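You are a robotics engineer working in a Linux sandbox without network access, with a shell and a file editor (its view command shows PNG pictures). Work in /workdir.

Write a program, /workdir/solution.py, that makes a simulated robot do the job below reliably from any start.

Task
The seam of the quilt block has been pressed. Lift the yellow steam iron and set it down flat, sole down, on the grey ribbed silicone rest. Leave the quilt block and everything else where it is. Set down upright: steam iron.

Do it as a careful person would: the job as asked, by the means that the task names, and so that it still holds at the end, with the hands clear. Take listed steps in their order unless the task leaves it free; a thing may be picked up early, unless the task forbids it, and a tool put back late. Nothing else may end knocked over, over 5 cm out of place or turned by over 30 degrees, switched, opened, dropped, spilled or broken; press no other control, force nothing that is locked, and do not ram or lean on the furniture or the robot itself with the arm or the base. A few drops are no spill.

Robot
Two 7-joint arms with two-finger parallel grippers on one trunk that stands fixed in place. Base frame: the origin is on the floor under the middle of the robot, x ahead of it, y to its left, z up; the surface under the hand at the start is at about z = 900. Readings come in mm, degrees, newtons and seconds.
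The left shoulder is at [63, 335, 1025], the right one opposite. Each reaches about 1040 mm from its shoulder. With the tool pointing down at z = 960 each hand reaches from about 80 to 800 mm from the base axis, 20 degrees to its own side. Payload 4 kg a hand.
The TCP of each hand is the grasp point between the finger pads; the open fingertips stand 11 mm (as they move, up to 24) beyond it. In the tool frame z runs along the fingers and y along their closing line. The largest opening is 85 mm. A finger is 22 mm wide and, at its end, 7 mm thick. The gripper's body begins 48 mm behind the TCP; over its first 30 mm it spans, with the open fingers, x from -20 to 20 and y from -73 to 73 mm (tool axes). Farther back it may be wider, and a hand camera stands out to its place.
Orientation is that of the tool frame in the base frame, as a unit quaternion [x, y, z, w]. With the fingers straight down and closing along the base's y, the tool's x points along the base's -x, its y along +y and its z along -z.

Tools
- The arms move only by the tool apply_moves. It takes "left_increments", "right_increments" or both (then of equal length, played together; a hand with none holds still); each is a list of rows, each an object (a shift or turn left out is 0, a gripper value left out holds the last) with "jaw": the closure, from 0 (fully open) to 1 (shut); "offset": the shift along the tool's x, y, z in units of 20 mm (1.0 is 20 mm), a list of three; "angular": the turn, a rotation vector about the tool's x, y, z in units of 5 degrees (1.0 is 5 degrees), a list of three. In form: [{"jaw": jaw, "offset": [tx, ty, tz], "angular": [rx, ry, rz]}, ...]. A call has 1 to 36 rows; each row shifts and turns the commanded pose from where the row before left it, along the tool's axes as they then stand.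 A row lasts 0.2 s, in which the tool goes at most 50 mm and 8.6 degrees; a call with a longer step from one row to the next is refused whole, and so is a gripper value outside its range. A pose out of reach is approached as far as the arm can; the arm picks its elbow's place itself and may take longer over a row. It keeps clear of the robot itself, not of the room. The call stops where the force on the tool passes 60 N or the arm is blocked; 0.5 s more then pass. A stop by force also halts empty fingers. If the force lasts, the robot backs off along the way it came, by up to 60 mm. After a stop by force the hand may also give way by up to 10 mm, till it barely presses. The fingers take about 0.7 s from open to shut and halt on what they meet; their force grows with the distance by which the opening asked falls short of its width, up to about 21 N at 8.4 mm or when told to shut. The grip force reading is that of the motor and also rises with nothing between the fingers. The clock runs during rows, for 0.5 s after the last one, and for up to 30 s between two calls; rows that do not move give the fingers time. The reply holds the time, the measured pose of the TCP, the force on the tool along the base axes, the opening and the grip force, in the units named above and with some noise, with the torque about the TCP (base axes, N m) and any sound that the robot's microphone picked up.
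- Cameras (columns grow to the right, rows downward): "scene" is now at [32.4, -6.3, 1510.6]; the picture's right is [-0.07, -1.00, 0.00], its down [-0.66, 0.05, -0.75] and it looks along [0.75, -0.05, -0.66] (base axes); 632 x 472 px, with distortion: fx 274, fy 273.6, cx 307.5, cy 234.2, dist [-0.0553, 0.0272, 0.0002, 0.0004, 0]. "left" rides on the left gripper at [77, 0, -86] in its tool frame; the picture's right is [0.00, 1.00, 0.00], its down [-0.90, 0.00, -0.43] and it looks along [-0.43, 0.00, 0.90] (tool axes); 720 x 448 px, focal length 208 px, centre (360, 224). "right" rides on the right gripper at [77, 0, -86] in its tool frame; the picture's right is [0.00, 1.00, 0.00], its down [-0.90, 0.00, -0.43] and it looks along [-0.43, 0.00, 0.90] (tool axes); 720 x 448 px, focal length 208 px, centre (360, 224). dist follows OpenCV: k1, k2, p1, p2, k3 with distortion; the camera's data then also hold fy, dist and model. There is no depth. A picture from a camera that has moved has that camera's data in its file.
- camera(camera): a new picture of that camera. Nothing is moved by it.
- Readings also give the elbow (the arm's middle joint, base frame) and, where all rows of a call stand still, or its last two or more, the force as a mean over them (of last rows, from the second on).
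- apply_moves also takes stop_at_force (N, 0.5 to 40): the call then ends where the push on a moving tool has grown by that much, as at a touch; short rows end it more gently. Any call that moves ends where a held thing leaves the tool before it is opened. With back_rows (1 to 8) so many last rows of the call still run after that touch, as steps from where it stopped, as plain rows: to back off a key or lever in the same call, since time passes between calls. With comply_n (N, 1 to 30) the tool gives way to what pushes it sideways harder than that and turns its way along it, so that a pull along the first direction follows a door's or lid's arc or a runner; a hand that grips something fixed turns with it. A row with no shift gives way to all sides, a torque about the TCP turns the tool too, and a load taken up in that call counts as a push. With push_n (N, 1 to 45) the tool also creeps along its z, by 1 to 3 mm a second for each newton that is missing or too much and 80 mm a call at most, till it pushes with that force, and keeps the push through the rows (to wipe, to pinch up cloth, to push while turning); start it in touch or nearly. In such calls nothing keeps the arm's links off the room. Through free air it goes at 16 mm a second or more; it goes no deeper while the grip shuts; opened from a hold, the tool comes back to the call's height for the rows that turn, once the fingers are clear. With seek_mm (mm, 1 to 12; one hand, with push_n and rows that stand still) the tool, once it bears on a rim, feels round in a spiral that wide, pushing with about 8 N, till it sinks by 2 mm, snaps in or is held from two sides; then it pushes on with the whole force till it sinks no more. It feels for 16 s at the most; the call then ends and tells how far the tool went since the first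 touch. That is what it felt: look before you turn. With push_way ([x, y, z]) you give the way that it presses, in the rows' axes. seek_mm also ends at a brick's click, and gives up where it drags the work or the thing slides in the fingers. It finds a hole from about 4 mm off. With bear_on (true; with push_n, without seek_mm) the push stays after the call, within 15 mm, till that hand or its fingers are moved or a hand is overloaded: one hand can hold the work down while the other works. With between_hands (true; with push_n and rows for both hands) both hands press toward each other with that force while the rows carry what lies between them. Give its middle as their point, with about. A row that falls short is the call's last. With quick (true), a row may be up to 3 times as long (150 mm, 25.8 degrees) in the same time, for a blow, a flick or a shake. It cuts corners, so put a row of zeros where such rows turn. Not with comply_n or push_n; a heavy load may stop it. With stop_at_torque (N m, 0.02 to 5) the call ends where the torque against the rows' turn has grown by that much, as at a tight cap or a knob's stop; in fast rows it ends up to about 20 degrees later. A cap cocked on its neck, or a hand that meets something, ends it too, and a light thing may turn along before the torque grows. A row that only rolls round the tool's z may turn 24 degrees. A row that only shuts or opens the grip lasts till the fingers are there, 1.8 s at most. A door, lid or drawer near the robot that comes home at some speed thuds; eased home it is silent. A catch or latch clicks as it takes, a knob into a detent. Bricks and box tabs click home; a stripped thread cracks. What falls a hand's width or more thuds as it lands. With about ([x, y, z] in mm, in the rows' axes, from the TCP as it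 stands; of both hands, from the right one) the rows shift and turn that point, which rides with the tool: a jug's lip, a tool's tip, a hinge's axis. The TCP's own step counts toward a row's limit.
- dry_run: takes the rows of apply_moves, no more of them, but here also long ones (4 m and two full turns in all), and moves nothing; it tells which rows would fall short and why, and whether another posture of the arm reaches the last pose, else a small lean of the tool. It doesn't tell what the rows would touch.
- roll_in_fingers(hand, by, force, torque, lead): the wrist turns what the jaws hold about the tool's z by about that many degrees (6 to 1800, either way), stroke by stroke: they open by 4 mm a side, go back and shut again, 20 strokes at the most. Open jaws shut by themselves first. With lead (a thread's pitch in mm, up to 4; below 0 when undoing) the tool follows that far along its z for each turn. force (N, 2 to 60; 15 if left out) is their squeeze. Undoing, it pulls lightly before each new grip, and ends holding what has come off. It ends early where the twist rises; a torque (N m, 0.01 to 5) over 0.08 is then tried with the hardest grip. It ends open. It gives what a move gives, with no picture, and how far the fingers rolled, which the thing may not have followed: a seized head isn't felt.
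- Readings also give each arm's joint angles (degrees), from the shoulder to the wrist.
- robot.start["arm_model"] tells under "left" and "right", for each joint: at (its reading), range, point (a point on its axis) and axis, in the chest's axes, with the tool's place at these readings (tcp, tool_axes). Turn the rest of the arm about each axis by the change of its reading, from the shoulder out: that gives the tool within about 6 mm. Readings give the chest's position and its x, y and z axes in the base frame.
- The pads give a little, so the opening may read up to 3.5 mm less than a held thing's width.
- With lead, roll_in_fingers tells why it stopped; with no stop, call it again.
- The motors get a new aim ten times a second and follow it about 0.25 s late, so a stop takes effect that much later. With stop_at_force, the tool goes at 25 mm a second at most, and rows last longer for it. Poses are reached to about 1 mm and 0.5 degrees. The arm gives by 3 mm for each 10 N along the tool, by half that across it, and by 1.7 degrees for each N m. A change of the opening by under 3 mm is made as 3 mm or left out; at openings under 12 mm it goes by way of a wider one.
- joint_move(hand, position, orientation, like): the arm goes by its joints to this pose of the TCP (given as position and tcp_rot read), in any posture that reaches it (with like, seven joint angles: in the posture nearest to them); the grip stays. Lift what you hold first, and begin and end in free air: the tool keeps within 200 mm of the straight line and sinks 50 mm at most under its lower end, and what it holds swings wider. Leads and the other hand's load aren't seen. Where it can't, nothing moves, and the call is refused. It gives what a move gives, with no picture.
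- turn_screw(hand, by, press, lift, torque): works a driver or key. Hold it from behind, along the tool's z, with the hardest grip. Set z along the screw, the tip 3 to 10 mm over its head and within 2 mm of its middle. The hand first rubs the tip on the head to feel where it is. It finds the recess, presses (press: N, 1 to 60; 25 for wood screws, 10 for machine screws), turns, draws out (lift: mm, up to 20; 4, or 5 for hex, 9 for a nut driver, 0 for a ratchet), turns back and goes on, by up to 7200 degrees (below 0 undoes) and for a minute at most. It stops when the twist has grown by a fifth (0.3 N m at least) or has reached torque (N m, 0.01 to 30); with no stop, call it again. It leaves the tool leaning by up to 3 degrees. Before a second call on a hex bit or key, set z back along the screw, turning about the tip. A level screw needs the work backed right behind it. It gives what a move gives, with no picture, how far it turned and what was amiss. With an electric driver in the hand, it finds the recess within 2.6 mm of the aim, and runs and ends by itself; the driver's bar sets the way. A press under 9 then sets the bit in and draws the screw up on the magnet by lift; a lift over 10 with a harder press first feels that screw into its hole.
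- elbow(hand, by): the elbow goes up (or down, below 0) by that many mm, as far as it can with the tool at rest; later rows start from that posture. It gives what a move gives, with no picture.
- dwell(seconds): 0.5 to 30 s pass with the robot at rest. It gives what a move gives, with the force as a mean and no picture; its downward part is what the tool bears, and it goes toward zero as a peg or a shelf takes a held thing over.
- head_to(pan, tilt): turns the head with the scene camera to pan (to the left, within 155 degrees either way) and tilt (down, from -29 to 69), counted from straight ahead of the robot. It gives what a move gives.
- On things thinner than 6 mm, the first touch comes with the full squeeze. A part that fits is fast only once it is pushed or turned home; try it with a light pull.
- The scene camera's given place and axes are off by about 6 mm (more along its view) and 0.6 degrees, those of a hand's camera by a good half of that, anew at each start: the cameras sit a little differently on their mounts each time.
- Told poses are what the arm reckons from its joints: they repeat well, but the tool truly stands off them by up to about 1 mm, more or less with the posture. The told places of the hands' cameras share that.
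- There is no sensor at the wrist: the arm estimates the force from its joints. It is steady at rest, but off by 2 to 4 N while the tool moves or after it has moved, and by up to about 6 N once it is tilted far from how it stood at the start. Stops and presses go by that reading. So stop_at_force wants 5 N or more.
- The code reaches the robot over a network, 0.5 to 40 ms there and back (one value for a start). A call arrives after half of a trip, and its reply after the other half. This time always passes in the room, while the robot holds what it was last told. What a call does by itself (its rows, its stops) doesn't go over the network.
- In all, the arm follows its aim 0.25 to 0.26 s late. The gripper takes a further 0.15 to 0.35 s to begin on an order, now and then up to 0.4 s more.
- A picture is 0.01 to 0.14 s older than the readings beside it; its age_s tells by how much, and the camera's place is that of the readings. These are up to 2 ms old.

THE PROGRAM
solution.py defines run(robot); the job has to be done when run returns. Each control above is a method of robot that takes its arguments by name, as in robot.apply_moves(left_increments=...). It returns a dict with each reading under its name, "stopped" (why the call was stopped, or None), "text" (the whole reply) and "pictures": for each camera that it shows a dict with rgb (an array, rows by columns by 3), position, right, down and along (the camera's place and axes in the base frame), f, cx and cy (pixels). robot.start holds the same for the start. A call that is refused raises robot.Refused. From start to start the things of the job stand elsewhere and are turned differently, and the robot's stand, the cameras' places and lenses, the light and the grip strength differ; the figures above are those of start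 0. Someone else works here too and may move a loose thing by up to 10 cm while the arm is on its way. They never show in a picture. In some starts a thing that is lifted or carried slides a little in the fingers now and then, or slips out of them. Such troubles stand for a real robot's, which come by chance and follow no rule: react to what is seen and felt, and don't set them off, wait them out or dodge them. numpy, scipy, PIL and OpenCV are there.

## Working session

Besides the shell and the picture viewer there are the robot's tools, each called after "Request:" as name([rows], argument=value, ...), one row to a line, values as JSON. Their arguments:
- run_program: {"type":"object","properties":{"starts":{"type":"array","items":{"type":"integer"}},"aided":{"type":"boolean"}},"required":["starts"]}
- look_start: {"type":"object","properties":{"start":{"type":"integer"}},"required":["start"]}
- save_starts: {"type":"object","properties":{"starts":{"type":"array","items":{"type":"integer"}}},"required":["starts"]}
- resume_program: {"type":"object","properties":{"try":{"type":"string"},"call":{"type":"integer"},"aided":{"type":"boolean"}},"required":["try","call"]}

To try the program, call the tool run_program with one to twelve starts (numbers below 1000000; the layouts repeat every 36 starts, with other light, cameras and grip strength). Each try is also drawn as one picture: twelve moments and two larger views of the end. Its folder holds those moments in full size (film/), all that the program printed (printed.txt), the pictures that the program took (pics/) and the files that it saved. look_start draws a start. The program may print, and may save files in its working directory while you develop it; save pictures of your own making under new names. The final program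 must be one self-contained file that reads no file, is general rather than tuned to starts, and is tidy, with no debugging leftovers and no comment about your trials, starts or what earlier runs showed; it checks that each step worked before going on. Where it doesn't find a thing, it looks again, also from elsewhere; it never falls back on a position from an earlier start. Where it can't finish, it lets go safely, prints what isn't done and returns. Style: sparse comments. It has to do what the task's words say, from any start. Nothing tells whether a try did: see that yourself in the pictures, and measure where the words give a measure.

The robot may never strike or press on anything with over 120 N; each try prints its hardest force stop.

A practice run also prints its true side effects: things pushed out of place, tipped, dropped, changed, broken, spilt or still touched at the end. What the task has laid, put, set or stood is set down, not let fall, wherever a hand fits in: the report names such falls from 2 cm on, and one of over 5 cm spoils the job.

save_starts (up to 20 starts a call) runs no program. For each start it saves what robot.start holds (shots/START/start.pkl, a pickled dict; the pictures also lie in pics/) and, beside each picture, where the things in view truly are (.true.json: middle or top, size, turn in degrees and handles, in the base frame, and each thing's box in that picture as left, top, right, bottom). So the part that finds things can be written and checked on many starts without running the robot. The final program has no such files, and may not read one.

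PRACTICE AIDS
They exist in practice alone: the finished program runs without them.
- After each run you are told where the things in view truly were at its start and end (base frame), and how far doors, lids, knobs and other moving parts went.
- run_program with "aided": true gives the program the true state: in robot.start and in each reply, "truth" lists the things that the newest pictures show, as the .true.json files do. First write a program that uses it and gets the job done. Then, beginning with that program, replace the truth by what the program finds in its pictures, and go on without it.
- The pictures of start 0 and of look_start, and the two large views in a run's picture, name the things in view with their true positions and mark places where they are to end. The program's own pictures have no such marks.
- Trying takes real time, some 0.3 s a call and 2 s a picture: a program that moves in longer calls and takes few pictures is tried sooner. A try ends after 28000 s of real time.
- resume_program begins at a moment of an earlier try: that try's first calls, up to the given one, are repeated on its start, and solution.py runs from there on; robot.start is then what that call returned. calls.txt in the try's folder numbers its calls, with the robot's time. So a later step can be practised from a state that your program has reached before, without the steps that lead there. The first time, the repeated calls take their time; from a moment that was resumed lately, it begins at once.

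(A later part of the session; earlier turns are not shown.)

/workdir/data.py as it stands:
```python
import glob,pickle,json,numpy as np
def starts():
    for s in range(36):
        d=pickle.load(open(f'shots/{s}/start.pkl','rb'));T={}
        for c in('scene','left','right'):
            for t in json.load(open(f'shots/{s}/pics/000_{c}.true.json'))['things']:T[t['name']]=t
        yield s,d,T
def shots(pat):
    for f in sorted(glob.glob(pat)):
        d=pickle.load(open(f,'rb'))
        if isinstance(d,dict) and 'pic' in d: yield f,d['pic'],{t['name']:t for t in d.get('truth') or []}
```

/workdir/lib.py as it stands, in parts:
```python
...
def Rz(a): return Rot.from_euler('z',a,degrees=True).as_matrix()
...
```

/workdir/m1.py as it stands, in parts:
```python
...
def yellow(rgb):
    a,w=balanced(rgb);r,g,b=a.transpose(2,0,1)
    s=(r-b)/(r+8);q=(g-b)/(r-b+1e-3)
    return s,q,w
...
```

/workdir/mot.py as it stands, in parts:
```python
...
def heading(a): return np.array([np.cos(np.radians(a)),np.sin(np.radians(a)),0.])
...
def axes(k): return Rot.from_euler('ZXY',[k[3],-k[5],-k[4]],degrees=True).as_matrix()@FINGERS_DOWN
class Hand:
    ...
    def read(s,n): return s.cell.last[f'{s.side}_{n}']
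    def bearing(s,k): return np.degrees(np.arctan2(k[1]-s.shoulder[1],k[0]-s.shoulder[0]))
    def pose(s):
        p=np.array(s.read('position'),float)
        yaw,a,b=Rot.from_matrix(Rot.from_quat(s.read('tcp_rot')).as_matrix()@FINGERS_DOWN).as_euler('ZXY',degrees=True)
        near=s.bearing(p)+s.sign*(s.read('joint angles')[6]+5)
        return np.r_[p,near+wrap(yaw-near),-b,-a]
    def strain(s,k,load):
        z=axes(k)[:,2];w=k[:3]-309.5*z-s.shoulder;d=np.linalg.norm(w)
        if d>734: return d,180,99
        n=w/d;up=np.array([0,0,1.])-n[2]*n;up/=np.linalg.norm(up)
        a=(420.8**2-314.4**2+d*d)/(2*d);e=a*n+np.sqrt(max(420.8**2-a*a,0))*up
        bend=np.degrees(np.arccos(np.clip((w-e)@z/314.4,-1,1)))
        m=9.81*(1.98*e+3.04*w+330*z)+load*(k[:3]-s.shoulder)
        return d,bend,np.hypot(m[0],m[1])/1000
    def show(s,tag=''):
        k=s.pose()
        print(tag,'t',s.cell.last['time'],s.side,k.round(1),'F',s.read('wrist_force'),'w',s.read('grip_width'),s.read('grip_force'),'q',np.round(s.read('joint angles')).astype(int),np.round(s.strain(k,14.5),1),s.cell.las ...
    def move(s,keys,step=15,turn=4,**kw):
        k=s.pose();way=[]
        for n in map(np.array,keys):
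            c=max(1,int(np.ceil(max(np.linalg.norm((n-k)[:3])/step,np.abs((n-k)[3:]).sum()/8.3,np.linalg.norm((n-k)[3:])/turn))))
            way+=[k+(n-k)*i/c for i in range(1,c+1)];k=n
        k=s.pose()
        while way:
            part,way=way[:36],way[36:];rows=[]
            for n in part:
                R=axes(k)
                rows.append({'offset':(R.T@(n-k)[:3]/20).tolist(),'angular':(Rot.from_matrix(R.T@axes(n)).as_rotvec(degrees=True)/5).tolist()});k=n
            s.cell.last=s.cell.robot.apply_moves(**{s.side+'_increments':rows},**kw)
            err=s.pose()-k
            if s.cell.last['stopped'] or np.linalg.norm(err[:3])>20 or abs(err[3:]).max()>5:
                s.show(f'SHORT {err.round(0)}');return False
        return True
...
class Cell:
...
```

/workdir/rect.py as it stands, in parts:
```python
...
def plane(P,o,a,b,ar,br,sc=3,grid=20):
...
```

View /workdir/pics/a.png

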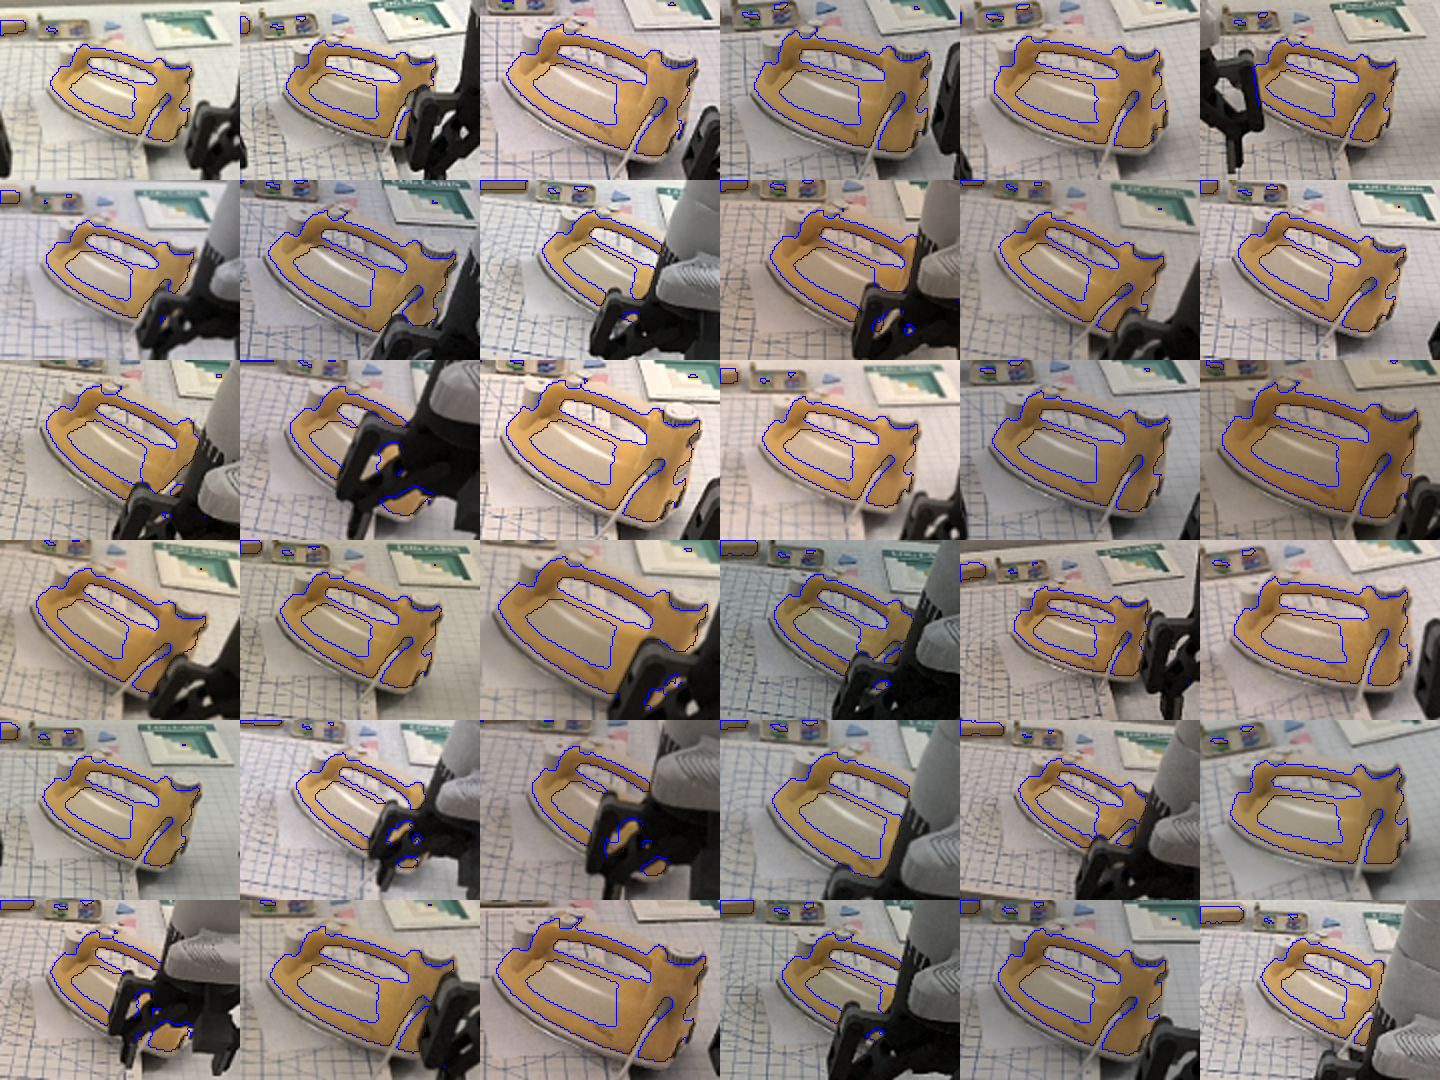

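```bash
cd /workdir && tail -3 runs/011_start0/calls.txt; ls runs/004_start29 runs/005_start12 runs/007_start34 runs/010_start0 runs/009_start34| tr '\n' ' '; cat > body_scan.py <<'EOF'
def run(robot):
    c=Cell.__new__(Cell);c.robot=robot;c.last=robot.start;c.T={};c.n=0
    class H(Hand):
        def __init__(s,cell,side):
            s.cell,s.side=cell,side;s.sign=1 if side=='right' else -1;s.shoulder=np.array([63,-335*s.sign,1025.])
    c.left,c.right=H(c,'left'),H(c,'right')
    def pic(cam,tag):
        r=robot.camera(camera=cam);c.n+=1
        pickle.dump({'pic':r['pictures'][cam],'truth':r.get('truth')},open(f'{c.n:02d}_{tag}_{cam}.pkl','wb'));c.last=r
        c.T.update({t['name']:t for t in r['truth']})
    pic('scene','s');I=c.T['steam iron'];o=np.array(I['centre']);print(I)
    def go(h,ks):
        for k in ks:
            d,b,_=h.strain(k,0)
            if d>716 or b>109 or abs(k[3]-h.bearing(k))>160: print('skip',k.round(),round(d),round(b));continue
            p=h.pose();up=max(p[2],k[2],1130)
            if not h.move([np.r_[p[:2],up,p[3:]],np.r_[k[:2],up,k[3:]],k],step=45,turn=8):continue
            pic(h.side,'v')
    def look(yaw,th,r):
        k=np.array([0,0,0,yaw,th,0.]);k[:3]=o-r*axes(k)[:,2]-30*axes(k)[:,0];return k
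    def pre(th,ph,r=100):
        k=np.array([0,0,0,I['yaw'],th,ph],float);k[:3]=o-24*heading(I['yaw'])+[0,0,55]-r*axes(k)[:,2];return k
    go(c.right,[pre(-25,25),pre(-10,10,130),pre(0,0),pre(0,25),look(-40,10,200),look(0,25,230),look(0,50,230),look(45,30,200),look(45,55,250),look(90,30,250),look(90,60,280),look(125,40,260),look(170,10,230)])
    c.right.move([(420,-400,1200,90,20,0)],step=45,turn=8);pic('scene','s')
    go(c.left,[look(-90,45,330),look(-90,60,300),look(-115,45,300),look(-135,30,260),look(-90,20,230),pre(27,0),pre(15,15),pre(0,0),pre(25,25),look(-50,35,250),look(-45,60,260),look(-15,40,240),look(30,15,220)])
EOF
cat mot.py body_scan.py > solution.py
```

```text
26 47.3 s camera
27 47.3 s camera
28 47.4 s camera
runs/004_start29: calls.txt film film.png pics printed.txt s0.pkl s1.pkl solution.py v0.pkl v1.pkl v2.pkl v3.pkl v4.pkl v5.pkl v6.pkl  runs/005_start12: calls.txt closed.pkl down.pkl end.pkl endr.pkl film film.png lifted.pkl near.pkl open.pkl over.pkl pics pre.pkl printed.txt solution.py  runs/007_start34: calls.txt closed_right.pkl film film.png in0_left.pkl in1_left.pkl in2_left.pkl in3_left.pkl in4_left.pkl in5_left.pkl open_left.pkl pics pre.pkl printed.txt solution.py up_left.pkl up_right.pkl up_scene.pkl  runs/009_start34: calls.txt film film.png g0.pkl g1.pkl pics printed.txt solution.py  runs/010_start0: calls.txt closed_right.pkl endr.pkl film film.png lift_scene.pkl pics pre.pkl printed.txt s0_scene.pkl s1_scene.pkl s2_scene.pkl s3_scene.pkl s4_scene.pkl s5_scene.pkl s6_scene.pkl s7_scene.pkl solution.py 
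```

Request:
resume_program(try="011_start0", call=28, aided=true)

```text
start 0: the program crashed; ended at 47 s after 1 calls; force stops 0; side effects: none; picture: runs/012_start0/film.png
truly, at the start (base frame, mm): steam iron middle [891.0, -90.0, 997.0], turned 52.0 degrees; silicone iron rest middle [493.0, 36.0, 903.0], turned -173.0 degrees; iron heat dial middle [814.0, -187.0, 1073.0], turned to 0.0 degrees (shut 0.0, open 210.0); checked fabric strip middle [733.0, -332.0, 903.0], its own corners [[688.0, -301.0, 903.0], [688.0, -339.0, 903.0], [779.0, -360.0, 903.0], [778.0, -323.0, 903.0]], 100% lying open; flowered fabric strip middle [735.0, -337.0, 904.0], its own corners [[689.0, -307.0, 904.0], [690.0, -344.0, 904.0], [780.0, -365.0, 903.0], [779.0, -328.0, 903.0]], 100% lying open; dotted fabric strip middle [736.0, -340.0, 906.0], its own corners [[687.0, -316.0, 906.0], [693.0, -352.0, 903.0], [785.0, -363.0, 904.0], [779.0, -326.0, 903.0]], 100% lying open; iron cord middle [669.0, 215.0, 921.0]
truly, at the end (base frame, mm): steam iron middle [497.0, 49.0, 977.0], turned -85.0 degrees; silicone iron rest middle [493.0, 36.0, 903.0], turned -173.0 degrees; iron steam button middle [510.0, 22.0, 1042.0], slid to -0.0 (shut 0.0, open 4.0); iron spray button middle [489.0, 20.0, 1042.0], slid to -0.0 (shut 0.0, open 4.0); iron filler lid middle [506.0, -43.0, 1012.0], turned to -0.0 degrees (shut 0.0, open 88.0); iron heat dial middle [486.0, 172.0, 1053.0], turned to 0.0 degrees (shut 0.0, open 210.0); iron cord middle [652.0, 297.0, 921.0]; sewn centre patches middle [883.0, -31.0, 926.0], its own corners [[849.0, -5.0, 926.0], [860.0, -67.0, 926.0], [917.0, -58.0, 926.0], [907.0, 5.0, 926.0]], 100% lying open; started quilt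 block middle [902.0, -41.0, 926.0], its own corners [[800.0, 33.0, 926.0], [829.0, -143.0, 926.0], [1004.0, -114.0, 930.0], [975.0, 62.0, 926.0]], 100% lying open; sewn leaf patch middle [926.0, -24.0, 926.0], its own corners [[908.0, 5.0, 926.0], [918.0, -58.0, 926.0], [944.0, -54.0, 926.0], [933.0, 9.0, 926.0]], 100% lying open; pressing board middle [934.0, 40.0, 914.0], turned -91.0 degrees
truly, parts that move: iron heat dial turns from 0 (shut) to 210 (open) degrees: 0 at the start, 0 to 0 on the way, 0 at the end; iron steam button slides from 0 (shut) to 4 (open) mm: -0 at the start, -0 to -0 on the way, -0 at the end; iron filler lid turns from 0 (shut) to 88 (open) degrees: -0 at the start, -0 to -0 on the way, -0 at the end; thread tension dial turns from -90 (shut) to 90 (open) degrees: -0 at the start, -0 to -0 on the way, -0 at the end; presser foot lever turns from 0 (shut) to 50 (open) degrees: 49.4 at the start, 49.4 to 49.4 on the way, 49.4 at the end; iron spray button slides from 0 (shut) to 4 (open) mm: -0 at the start, -0 to -0 on the way, -0 at the end
{'name': 'steam iron', 'centre': [497.0, 49.0, 977.0], 'size': [302.0, 129.0, 142.0], 'yaw': -85.0, 'tilt': 0, 'foot_top_z': [906.0, 1047.0], 'handles': [[494.0, 82.0, 1035.0]]}
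skip [ 537.   34. 1114.  -85.  -25.   25.] 737 180
skip [ 519.   52. 1158.  -85.  -10.   10.] 752 180
skip [ 495.   73. 1132.  -85.    0.    0.] 726 114
skip [ 537.   77. 1123.  -85.    0.   25.] 829 180
skip [ 448.   90. 1169.  -40.   10.    0.] 729 119
Traceback (most recent call last):
  File "solution.py", line 83, in run
    go(c.right,[pre(-25,25),pre(-10,10,130),pre(0,0),pre(0,25),look(-40,10,200),look(0,25,230),look(0,50,230),look(45,30,200),look(45,55,250),look(90,30,250),look(90,60,280),look(125,40,260),look(170,10,230)])
    ~~^^^^^^^^^^^^^^^^^^^^^^^^^^^^^^^^^^^^^^^^^^^^^^^^^^^^^^^^^^^^^^^^^^^^^^^^^^^^^^^^^^^^^^^^^^^^^^^^^^^^^^^^^^^^^^^^^^^^^^^^^^^^^^^^^^^^^^^^^^^^^^^^^^^^^^^^^^^^^^^^^^^^^^^^^^^^^^^^^^^^^^^^^^^^^^^^^^^^^^^^^^^
  File "solution.py", line 76, in go
    p=h.pose();up=max(p[2],k[2],1130)
  File "solution.py", line 16, in pose
    p=np.array(s.read('position'),float)
               ~~~~~~^^^^^^^^^^^^
  File "solution.py", line 13, in read
    def read(s,n): return s.cell.last[f'{s.side}_{n}']
                          ~~~~~~~~~~~^^^^^^^^^^^^^^^^^
KeyError: 'right_position'
```

```bash
cd /workdir && sed -i 's/;c.last=r$//; s/c.last=robot.start;c.T={}/c.last=robot.dwell(seconds=0.5);c.T={}/' body_scan.py && cat mot.py body_scan.py > solution.py
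```

```text
(no output)
```

Request:
resume_program(try="011_start0", call=28, aided=true)

```text
start 0: the program ran to its end; ended at 82 s after 32 calls; force stops 0; side effects: none; picture: runs/013_start0/film.png
truly, at the start (base frame, mm): steam iron middle [891.0, -90.0, 997.0], turned 52.0 degrees; silicone iron rest middle [493.0, 36.0, 903.0], turned -173.0 degrees; iron heat dial middle [814.0, -187.0, 1073.0], turned to 0.0 degrees (shut 0.0, open 210.0); checked fabric strip middle [733.0, -332.0, 903.0], its own corners [[688.0, -301.0, 903.0], [688.0, -339.0, 903.0], [779.0, -360.0, 903.0], [778.0, -323.0, 903.0]], 100% lying open; flowered fabric strip middle [735.0, -337.0, 904.0], its own corners [[689.0, -307.0, 904.0], [690.0, -344.0, 904.0], [780.0, -365.0, 903.0], [779.0, -328.0, 903.0]], 100% lying open; dotted fabric strip middle [736.0, -340.0, 906.0], its own corners [[687.0, -316.0, 906.0], [693.0, -352.0, 903.0], [785.0, -363.0, 904.0], [779.0, -326.0, 903.0]], 100% lying open; iron cord middle [669.0, 215.0, 921.0]
truly, at the end (base frame, mm): steam iron middle [497.0, 49.0, 977.0], turned -85.0 degrees; silicone iron rest middle [493.0, 36.0, 903.0], turned -173.0 degrees; iron steam button middle [510.0, 22.0, 1042.0], slid to -0.0 (shut 0.0, open 4.0); iron spray button middle [489.0, 20.0, 1042.0], slid to -0.0 (shut 0.0, open 4.0); iron filler lid middle [506.0, -43.0, 1012.0], turned to -0.0 degrees (shut 0.0, open 88.0); iron heat dial middle [486.0, 172.0, 1053.0], turned to 0.0 degrees (shut 0.0, open 210.0); iron cord middle [652.0, 297.0, 921.0]
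truly, parts that move: iron heat dial turns from 0 (shut) to 210 (open) degrees: 0 at the start, 0 to 0 on the way, 0 at the end; iron steam button slides from 0 (shut) to 4 (open) mm: -0 at the start, -0 to -0 on the way, -0 at the end; iron spray button slides from 0 (shut) to 4 (open) mm: -0 at the start, -0 to -0 on the way, -0 at the end; iron filler lid turns from 0 (shut) to 88 (open) degrees: -0 at the start, -0 to -0 on the way, -0 at the end
{'name': 'steam iron', 'centre': [497.0, 49.0, 977.0], 'size': [302.0, 129.0, 142.0], 'yaw': -85.0, 'tilt': 0, 'foot_top_z': [906.0, 1047.0], 'handles': [[494.0, 82.0, 1035.0]]}
skip [ 537.   34. 1114.  -85.  -25.   25.] 737 180
skip [ 519.   52. 1158.  -85.  -10.   10.] 752 180
skip [ 495.   73. 1132.  -85.    0.    0.] 726 114
skip [ 537.   77. 1123.  -85.    0.   25.] 829 180
skip [ 448.   90. 1169.  -40.   10.    0.] 729 119
SHORT [155. -14. -69. -83. -52.  26.] t 49.8 right [ 527.6   35.3 1103.3  -83.2  -26.7   25.9] F [-1.7, 0.5, -0.2] w 85.2 0.1 q [  18   59  -38   15   -5  118 -132] [727.5 118.8  33.9] None ['right hand out of reach, approached as far as the arm can']
SHORT [225. -16.  19. -84. -78.  25.] t 50.8 right [ 526.7   32.8 1121.   -83.7  -27.8   25.2] F [-1.4, 0.7, -0.7] w 85.2 0.0 q [  17   58  -40   15   -5  117 -134] [727.1 118.6  33.5] None ['right hand out of reach, approached as far as the arm can']
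SHORT [ 117.   73.   -8. -129.  -58.   25.] t 51.7 right [ 525.3   32.6 1127.1  -83.7  -27.7   24.8] F [-1.6, 0.3, -0.8] w 85.2 0.1 q [  16   58  -50   14    4  118 -135] [728.  119.2  33.4] None ['right hand out of reach, approached as far as the arm can']
SHORT [ 184.  140.   33. -129.  -83.   25.] t 52.6 right [ 524.4   32.4 1128.7  -83.7  -27.7   24.8] F [-1.0, 0.0, -0.6] w 85.2 0.0 q [  16   58  -50   14    4  118 -136] [728.  119.3  33.3] None ['right hand out of reach, approached as far as the arm can']
SHORT [  26.  134.  -46. -174.  -58.   25.] t 53.4 right [ 523.4   32.4 1132.8  -83.7  -27.8   24.6] F [-2.2, -0.2, -1.4] w 85.2 0.2 q [  17   58  -50   13    4  119 -136] [728.2 119.5  33.2] None ['right hand out of reach, approached as far as the arm can']
SHORT [  25.  240.   -1. -173.  -88.   24.] t 54.3 right [ 522.1   31.3 1131.8  -83.3  -27.7   24.1] F [-0.7, -0.6, -1.2] w 85.2 0.0 q [  16   57  -50   15    4  118 -135] [726.6 118.8  33.1] None ['right hand out of reach, approached as far as the arm can']
skip [ 606. -107. 1157.  125.   40.    0.] 756 180
skip [ 565.   37. 1198.  170.   10.    0.] 818 180
SHORT [ 101.  429.  -68. -173.  -48.   24.] t 55.0 right [ 521.1   29.2 1132.1  -82.7  -27.8   24.3] F [-0.6, 0.2, -0.9] w 85.2 0.0 q [  16   57  -50   15    4  118 -135] [726.9 119.3  33.1] None ['right hand out of reach, approached as far as the arm can']
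skip [ 596.  260. 1168. -115.   45.    0.] 733 132
skip [ 607.  159. 1187. -135.   30.    0.] 785 180
```

```bash
cd /workdir && python - <<'EOF'
s=open('mot.py').read()
s=s.replace("""    def move(s,keys,step=15,turn=4,**kw):""","""    def near(s,k):
        k=np.array(k,float)
        for _ in range(60):
            d,b,_=s.strain(k,0)
            if d<718 and b<110: break
            k[:3]-=4*heading(s.bearing(k[:3]-309.5*axes(k)[:,2]))
        return k
    def move(s,keys,step=15,turn=4,free=False,**kw):""")
s=s.replace("""        k=s.pose()
        while way:""","""        k=s.pose()
        if free: way=[s.near(n) for n in way]
        while way:""")
open('mot.py','w').write(s)
s=open('body_scan.py').read()
s=s.replace("step=45,turn=8)","step=20,turn=6,free=True)")
s=s.replace("go(c.right,[pre(-25,25),pre(-10,10,130),pre(0,0),pre(0,25),look(-40,10,200),","go(c.right,[pre(-25,10,80),pre(-15,0,80),pre(-25,-15,100),look(-40,25,200),")
s=s.replace("look(125,40,260),look(170,10,230)])","look(125,55,230),look(150,30,140)])")
s=s[:s.index("    go(c.left")]+"    go(c.left,[look(-80,50,300),look(-100,60,230),look(-120,55,200)])\n"
open('body_scan.py','w').write(s)
EOF
cat mot.py body_scan.py > solution.py
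```

```text
(no output)
```

Request:
resume_program(try="011_start0", call=28, aided=true)

```text
start 0: the program crashed; ended at 49 s after 3 calls; force stops 0; side effects: none; picture: runs/014_start0/film.png
truly, at the start (base frame, mm): steam iron middle [891.0, -90.0, 997.0], turned 52.0 degrees; silicone iron rest middle [493.0, 36.0, 903.0], turned -173.0 degrees; iron heat dial middle [814.0, -187.0, 1073.0], turned to 0.0 degrees (shut 0.0, open 210.0); checked fabric strip middle [733.0, -332.0, 903.0], its own corners [[688.0, -301.0, 903.0], [688.0, -339.0, 903.0], [779.0, -360.0, 903.0], [778.0, -323.0, 903.0]], 100% lying open; flowered fabric strip middle [735.0, -337.0, 904.0], its own corners [[689.0, -307.0, 904.0], [690.0, -344.0, 904.0], [780.0, -365.0, 903.0], [779.0, -328.0, 903.0]], 100% lying open; dotted fabric strip middle [736.0, -340.0, 906.0], its own corners [[687.0, -316.0, 906.0], [693.0, -352.0, 903.0], [785.0, -363.0, 904.0], [779.0, -326.0, 903.0]], 100% lying open; iron cord middle [669.0, 215.0, 921.0]
truly, at the end (base frame, mm): steam iron middle [497.0, 49.0, 977.0], turned -85.0 degrees; silicone iron rest middle [493.0, 36.0, 903.0], turned -173.0 degrees; iron steam button middle [510.0, 22.0, 1042.0], slid to -0.0 (shut 0.0, open 4.0); iron spray button middle [489.0, 20.0, 1042.0], slid to -0.0 (shut 0.0, open 4.0); iron filler lid middle [506.0, -43.0, 1012.0], turned to -0.0 degrees (shut 0.0, open 88.0); iron heat dial middle [486.0, 172.0, 1053.0], turned to 0.0 degrees (shut 0.0, open 210.0); iron cord middle [652.0, 297.0, 921.0]; sewn centre patches middle [883.0, -31.0, 926.0], its own corners [[849.0, -5.0, 926.0], [860.0, -67.0, 926.0], [917.0, -58.0, 926.0], [907.0, 5.0, 926.0]], 100%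 lying open; started quilt block middle [902.0, -41.0, 926.0], its own corners [[800.0, 33.0, 926.0], [829.0, -143.0, 926.0], [1004.0, -114.0, 930.0], [975.0, 62.0, 926.0]], 100% lying open; sewn leaf patch middle [926.0, -24.0, 926.0], its own corners [[908.0, 5.0, 926.0], [918.0, -58.0, 926.0], [944.0, -54.0, 926.0], [933.0, 9.0, 926.0]], 100% lying open; pressing board middle [934.0, 40.0, 914.0], turned -91.0 degrees
truly, parts that move: iron heat dial turns from 0 (shut) to 210 (open) degrees: 0 at the start, 0 to 0 on the way, 0 at the end; iron steam button slides from 0 (shut) to 4 (open) mm: -0 at the start, -0 to -0 on the way, -0 at the end; iron spray button slides from 0 (shut) to 4 (open) mm: -0 at the start, -0 to -0 on the way, -0 at the end; iron filler lid turns from 0 (shut) to 88 (open) degrees: -0 at the start, -0 to -0 on the way, -0 at the end
{'name': 'steam iron', 'centre': [497.0, 49.0, 977.0], 'size': [302.0, 129.0, 142.0], 'yaw': -85.0, 'tilt': 0, 'foot_top_z': [906.0, 1047.0], 'handles': [[494.0, 82.0, 1035.0]]}
Traceback (most recent call last):
  File "solution.py", line 91, in run
    go(c.right,[pre(-25,10,80),pre(-15,0,80),pre(-25,-15,100),look(-40,25,200),look(0,25,230),look(0,50,230),look(45,30,200),look(45,55,250),look(90,30,250),look(90,60,280),look(125,55,230),look(150,30,140)])
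    ~~^^^^^^^^^^^^^^^^^^^^^^^^^^^^^^^^^^^^^^^^^^^^^^^^^^^^^^^^^^^^^^^^^^^^^^^^^^^^^^^^^^^^^^^^^^^^^^^^^^^^^^^^^^^^^^^^^^^^^^^^^^^^^^^^^^^^^^^^^^^^^^^^^^^^^^^^^^^^^^^^^^^^^^^^^^^^^^^^^^^^^^^^^^^^^^^^^^^^^^^^^^
  File "solution.py", line 85, in go
    if not h.move([np.r_[p[:2],up,p[3:]],np.r_[k[:2],up,k[3:]],k],step=20,turn=6,free=True):continue
           ~~~~~~^^^^^^^^^^^^^^^^^^^^^^^^^^^^^^^^^^^^^^^^^^^^^^^^^^^^^^^^^^^^^^^^^^^^^^^^^^
  File "solution.py", line 50, in move
    s.cell.last=s.cell.robot.apply_moves(**{s.side+'_increments':rows},**kw)
                ~~~~~~~~~~~~~~~~~~~~~~~~^^^^^^^^^^^^^^^^^^^^^^^^^^^^^^^^^^^^
Refused: row 1 steps farther than a row can; nothing moved
```

```bash
cd /workdir && python - <<'EOF'
s=open('mot.py').read()
a=s.index("        k=s.pose();way=[]");b=s.index("        while way:")
s=s[:a]+"""        def steps(keys):
            k=s.pose();way=[]
            for n in map(np.array,keys):
                c=max(1,int(np.ceil(max(np.linalg.norm((n-k)[:3])/step,np.abs((n-k)[3:]).sum()/8.3,np.linalg.norm((n-k)[3:])/turn)-1e-6)))
                way+=[k+(n-k)*i/c for i in range(1,c+1)];k=n
            return way
        way=steps(keys);k=s.pose()
        if free: step=45;way=steps([s.near(n) for n in way])
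"""+s[b:]
open('mot.py','w').write(s)
EOF
cat mot.py body_scan.py > solution.py
```

```text
(no output)
```

Request:
resume_program(try="011_start0", call=28, aided=true)

```text
start 0: the program ran to its end; ended at 86 s after 26 calls; force stops 0; side effects: none; picture: runs/015_start0/film.png
truly, at the start (base frame, mm): steam iron middle [891.0, -90.0, 997.0], turned 52.0 degrees; silicone iron rest middle [493.0, 36.0, 903.0], turned -173.0 degrees; iron heat dial middle [814.0, -187.0, 1073.0], turned to 0.0 degrees (shut 0.0, open 210.0); checked fabric strip middle [733.0, -332.0, 903.0], its own corners [[688.0, -301.0, 903.0], [688.0, -339.0, 903.0], [779.0, -360.0, 903.0], [778.0, -323.0, 903.0]], 100% lying open; flowered fabric strip middle [735.0, -337.0, 904.0], its own corners [[689.0, -307.0, 904.0], [690.0, -344.0, 904.0], [780.0, -365.0, 903.0], [779.0, -328.0, 903.0]], 100% lying open; dotted fabric strip middle [736.0, -340.0, 906.0], its own corners [[687.0, -316.0, 906.0], [693.0, -352.0, 903.0], [785.0, -363.0, 904.0], [779.0, -326.0, 903.0]], 100% lying open; iron cord middle [669.0, 215.0, 921.0]
truly, at the end (base frame, mm): steam iron middle [497.0, 49.0, 977.0], turned -85.0 degrees; silicone iron rest middle [493.0, 36.0, 903.0], turned -173.0 degrees; iron heat dial middle [486.0, 172.0, 1053.0], turned to 0.0 degrees (shut 0.0, open 210.0); iron cord middle [652.0, 297.0, 921.0]; iron steam button middle [510.0, 22.0, 1042.0], slid to -0.0 (shut 0.0, open 4.0); iron spray button middle [489.0, 20.0, 1042.0], slid to -0.0 (shut 0.0, open 4.0); iron filler lid middle [506.0, -43.0, 1012.0], turned to -0.0 degrees (shut 0.0, open 88.0); leaf print cotton middle [816.0, 419.0, 912.0], its own corners [[761.0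, 376.0, 903.0], [787.0, 305.0, 905.0], [931.0, 403.0, 908.0], [818.0, 563.0, 900.0]], 52% lying open; pale dotted fabric strip middle [733.0, -417.0, 903.0], its own corners [[680.0, -383.0, 903.0], [678.0, -420.0, 903.0], [787.0, -448.0, 903.0], [788.0, -411.0, 903.0]], 100% lying open; pale flowered fabric strip middle [735.0, -421.0, 904.0], its own corners [[678.0, -394.0, 904.0], [681.0, -431.0, 903.0], [792.0, -445.0, 903.0], [789.0, -408.0, 903.0]], 100% lying open; plain fabric strip middle [736.0, -425.0, 905.0], its own corners [[678.0, -401.0, 907.0], [682.0, -436.0, 903.0], [794.0, -448.0, 903.0], [790.0, -411.0, 904.0]], 100% lying open; dotted fabric strip middle [736.0, -340.0, 906.0], its own corners [[687.0, -316.0, 906.0], [693.0, -352.0, 903.0], [785.0, -363.0, 904.0], [779.0, -326.0, 903.0]], 100% lying open; flowered fabric strip middle [735.0, -337.0, 904.0], its own corners [[689.0, -307.0, 904.0], [690.0, -344.0, 904.0], [780.0, -365.0, 903.0], [779.0, -328.0, 903.0]], 100% lying open; checked fabric strip middle [733.0, -332.0, 903.0], its own corners [[688.0, -301.0, 903.0], [688.0, -339.0, 903.0], [779.0, -360.0, 903.0], [778.0, -323.0, 903.0]], 100% lying open; dark striped fabric strip middle [733.0, -501.0, 903.0], its own corners [[666.0, -467.0, 903.0], [665.0, -504.0, 903.0], [800.0, -532.0, 904.0], [801.0, -495.0, 904.0]], 100% lying open; dark leafy fabric strip middle [734.0, -506.0, 905.0], its own corners [[668.0, -471.0, 904.0], [666.0, -507.0, 903.0], [800.0, -538.0, 903.0], [802.0, -502.0, 905.0]], 100% lying open
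truly, parts that move: iron heat dial turns from 0 (shut) to 210 (open) degrees: 0 at the start, 0 to 0 on the way, 0 at the end; iron steam button slides from 0 (shut) to 4 (open) mm: -0 at the start, -0 to -0 on the way, -0 at the end; iron spray button slides from 0 (shut) to 4 (open) mm: -0 at the start, -0 to -0 on the way, -0 at the end; iron filler lid turns from 0 (shut) to 88 (open) degrees: -0 at the start, -0 to -0 on the way, -0 at the end
{'name': 'steam iron', 'centre': [497.0, 49.0, 977.0], 'size': [302.0, 129.0, 142.0], 'yaw': -85.0, 'tilt': 0, 'foot_top_z': [906.0, 1047.0], 'handles': [[494.0, 82.0, 1035.0]]}
skip [ 411.  121. 1146.  -40.   25.    0.] 717 114
skip [ 615. -119. 1084.  125.   55.    0.] 737 180
skip [5.800e+02 1.000e+00 1.083e+03 1.500e+02 3.000e+01 0.000e+00] 773 180
skip [ 588.  206. 1067. -120.   55.    0.] 693 117
```

```bash
cd /workdir && cat > m2.py <<'EOF'
import sys,numpy as np,cv2
from data import *;from m1 import yellow
T=[]
for pat in sys.argv[1:]:
  for f,P,t in shots(pat):
    S,q,w=yellow(P['rgb']);m=(S>0.3)&(q>0.5)&(q<0.8)
    im=P['rgb'].copy()
    cv2.drawContours(im,cv2.findContours(m.astype(np.uint8),cv2.RETR_LIST,cv2.CHAIN_APPROX_NONE)[0],-1,(0,0,255),1)
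    if im.shape[1]==720:
        im=im[:340,130:590];cv2.putText(im,f[5:],(2,12),0,.45,(255,0,0));T.append(im)
while len(T)%4:T.append(T[0]*0)
cv2.imwrite('pics/a.png',np.vstack([np.hstack(T[i:i+4]) for i in range(0,len(T),4)])[...,::-1])
EOF
python m2.py 'runs/015*/*.pkl' 'runs/013*/0[2-6]*.pkl'; ls runs/013*
```

```text
01_s_scene.pkl
02_s_scene.pkl
03_v_left.pkl
04_v_left.pkl
05_v_left.pkl
06_v_left.pkl
07_v_left.pkl
08_v_left.pkl
09_v_left.pkl
10_v_left.pkl
11_v_left.pkl
12_v_left.pkl
13_v_left.pkl
calls.txt
film
film.png
pics
printed.txt
solution.py
```

View /workdir/pics/a.png

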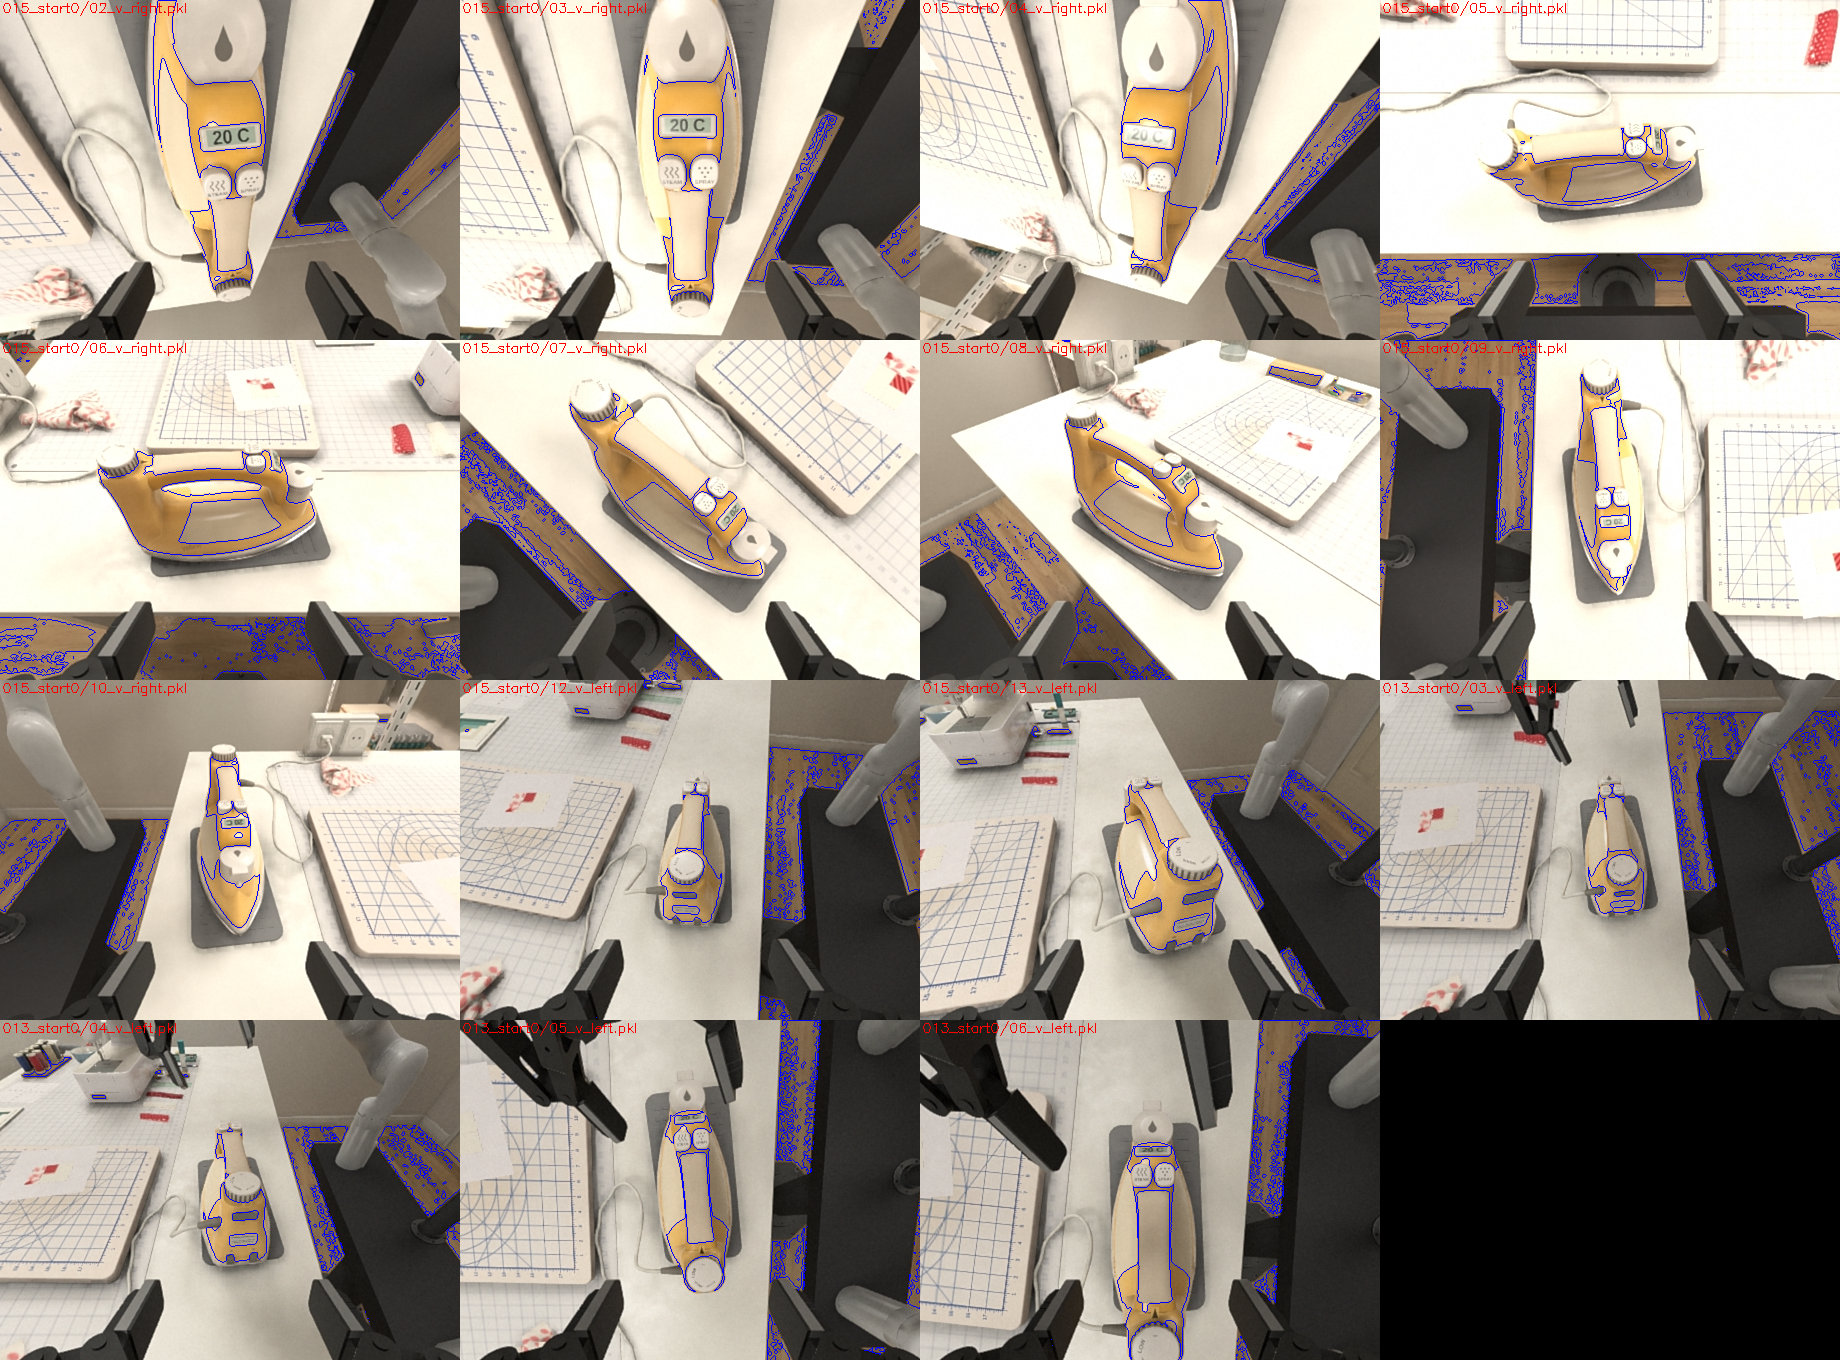

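```bash
cd /workdir && cat > m3.py <<'EOF'
from rect import *
R=Rz(-84.7);o=np.array([497,49,906.])
L=lambda n:pickle.load(open(f'runs/{n}.pkl','rb'))['pic']
P=L('015_start0/06_v_right');print(R.T@(P['position']-o))
a=plane(P,o,R[:,0],R[:,2],(-170,170),(-40,170),sc=2.6)
b=plane(P,o-58*R[:,1],R[:,0],R[:,2],(-170,170),(-40,170),sc=2.6)
P=L('013_start0/06_v_left');print(R.T@(P['position']-o))
c=plane(P,o+[0,0,138],R[:,0],R[:,1],(-170,170),(-80,80),sc=2.6)
P=L('015_start0/09_v_right');print(R.T@(P['position']-o))
d=plane(P,o+[0,0,10],R[:,0],R[:,1],(-170,170),(-80,80),sc=2.6)
cv2.imwrite('pics/a.png',np.vstack([np.hstack([a,b]),np.hstack([c,d])])[...,::-1])
EOF
python m3.py
```

```text
[ -18.02635326 -211.63971883  308.5       ]
[-3.98001804e+01 -3.25023530e-01  3.26600000e+02]
[127.32547772 -12.11291554 384.6       ]
```

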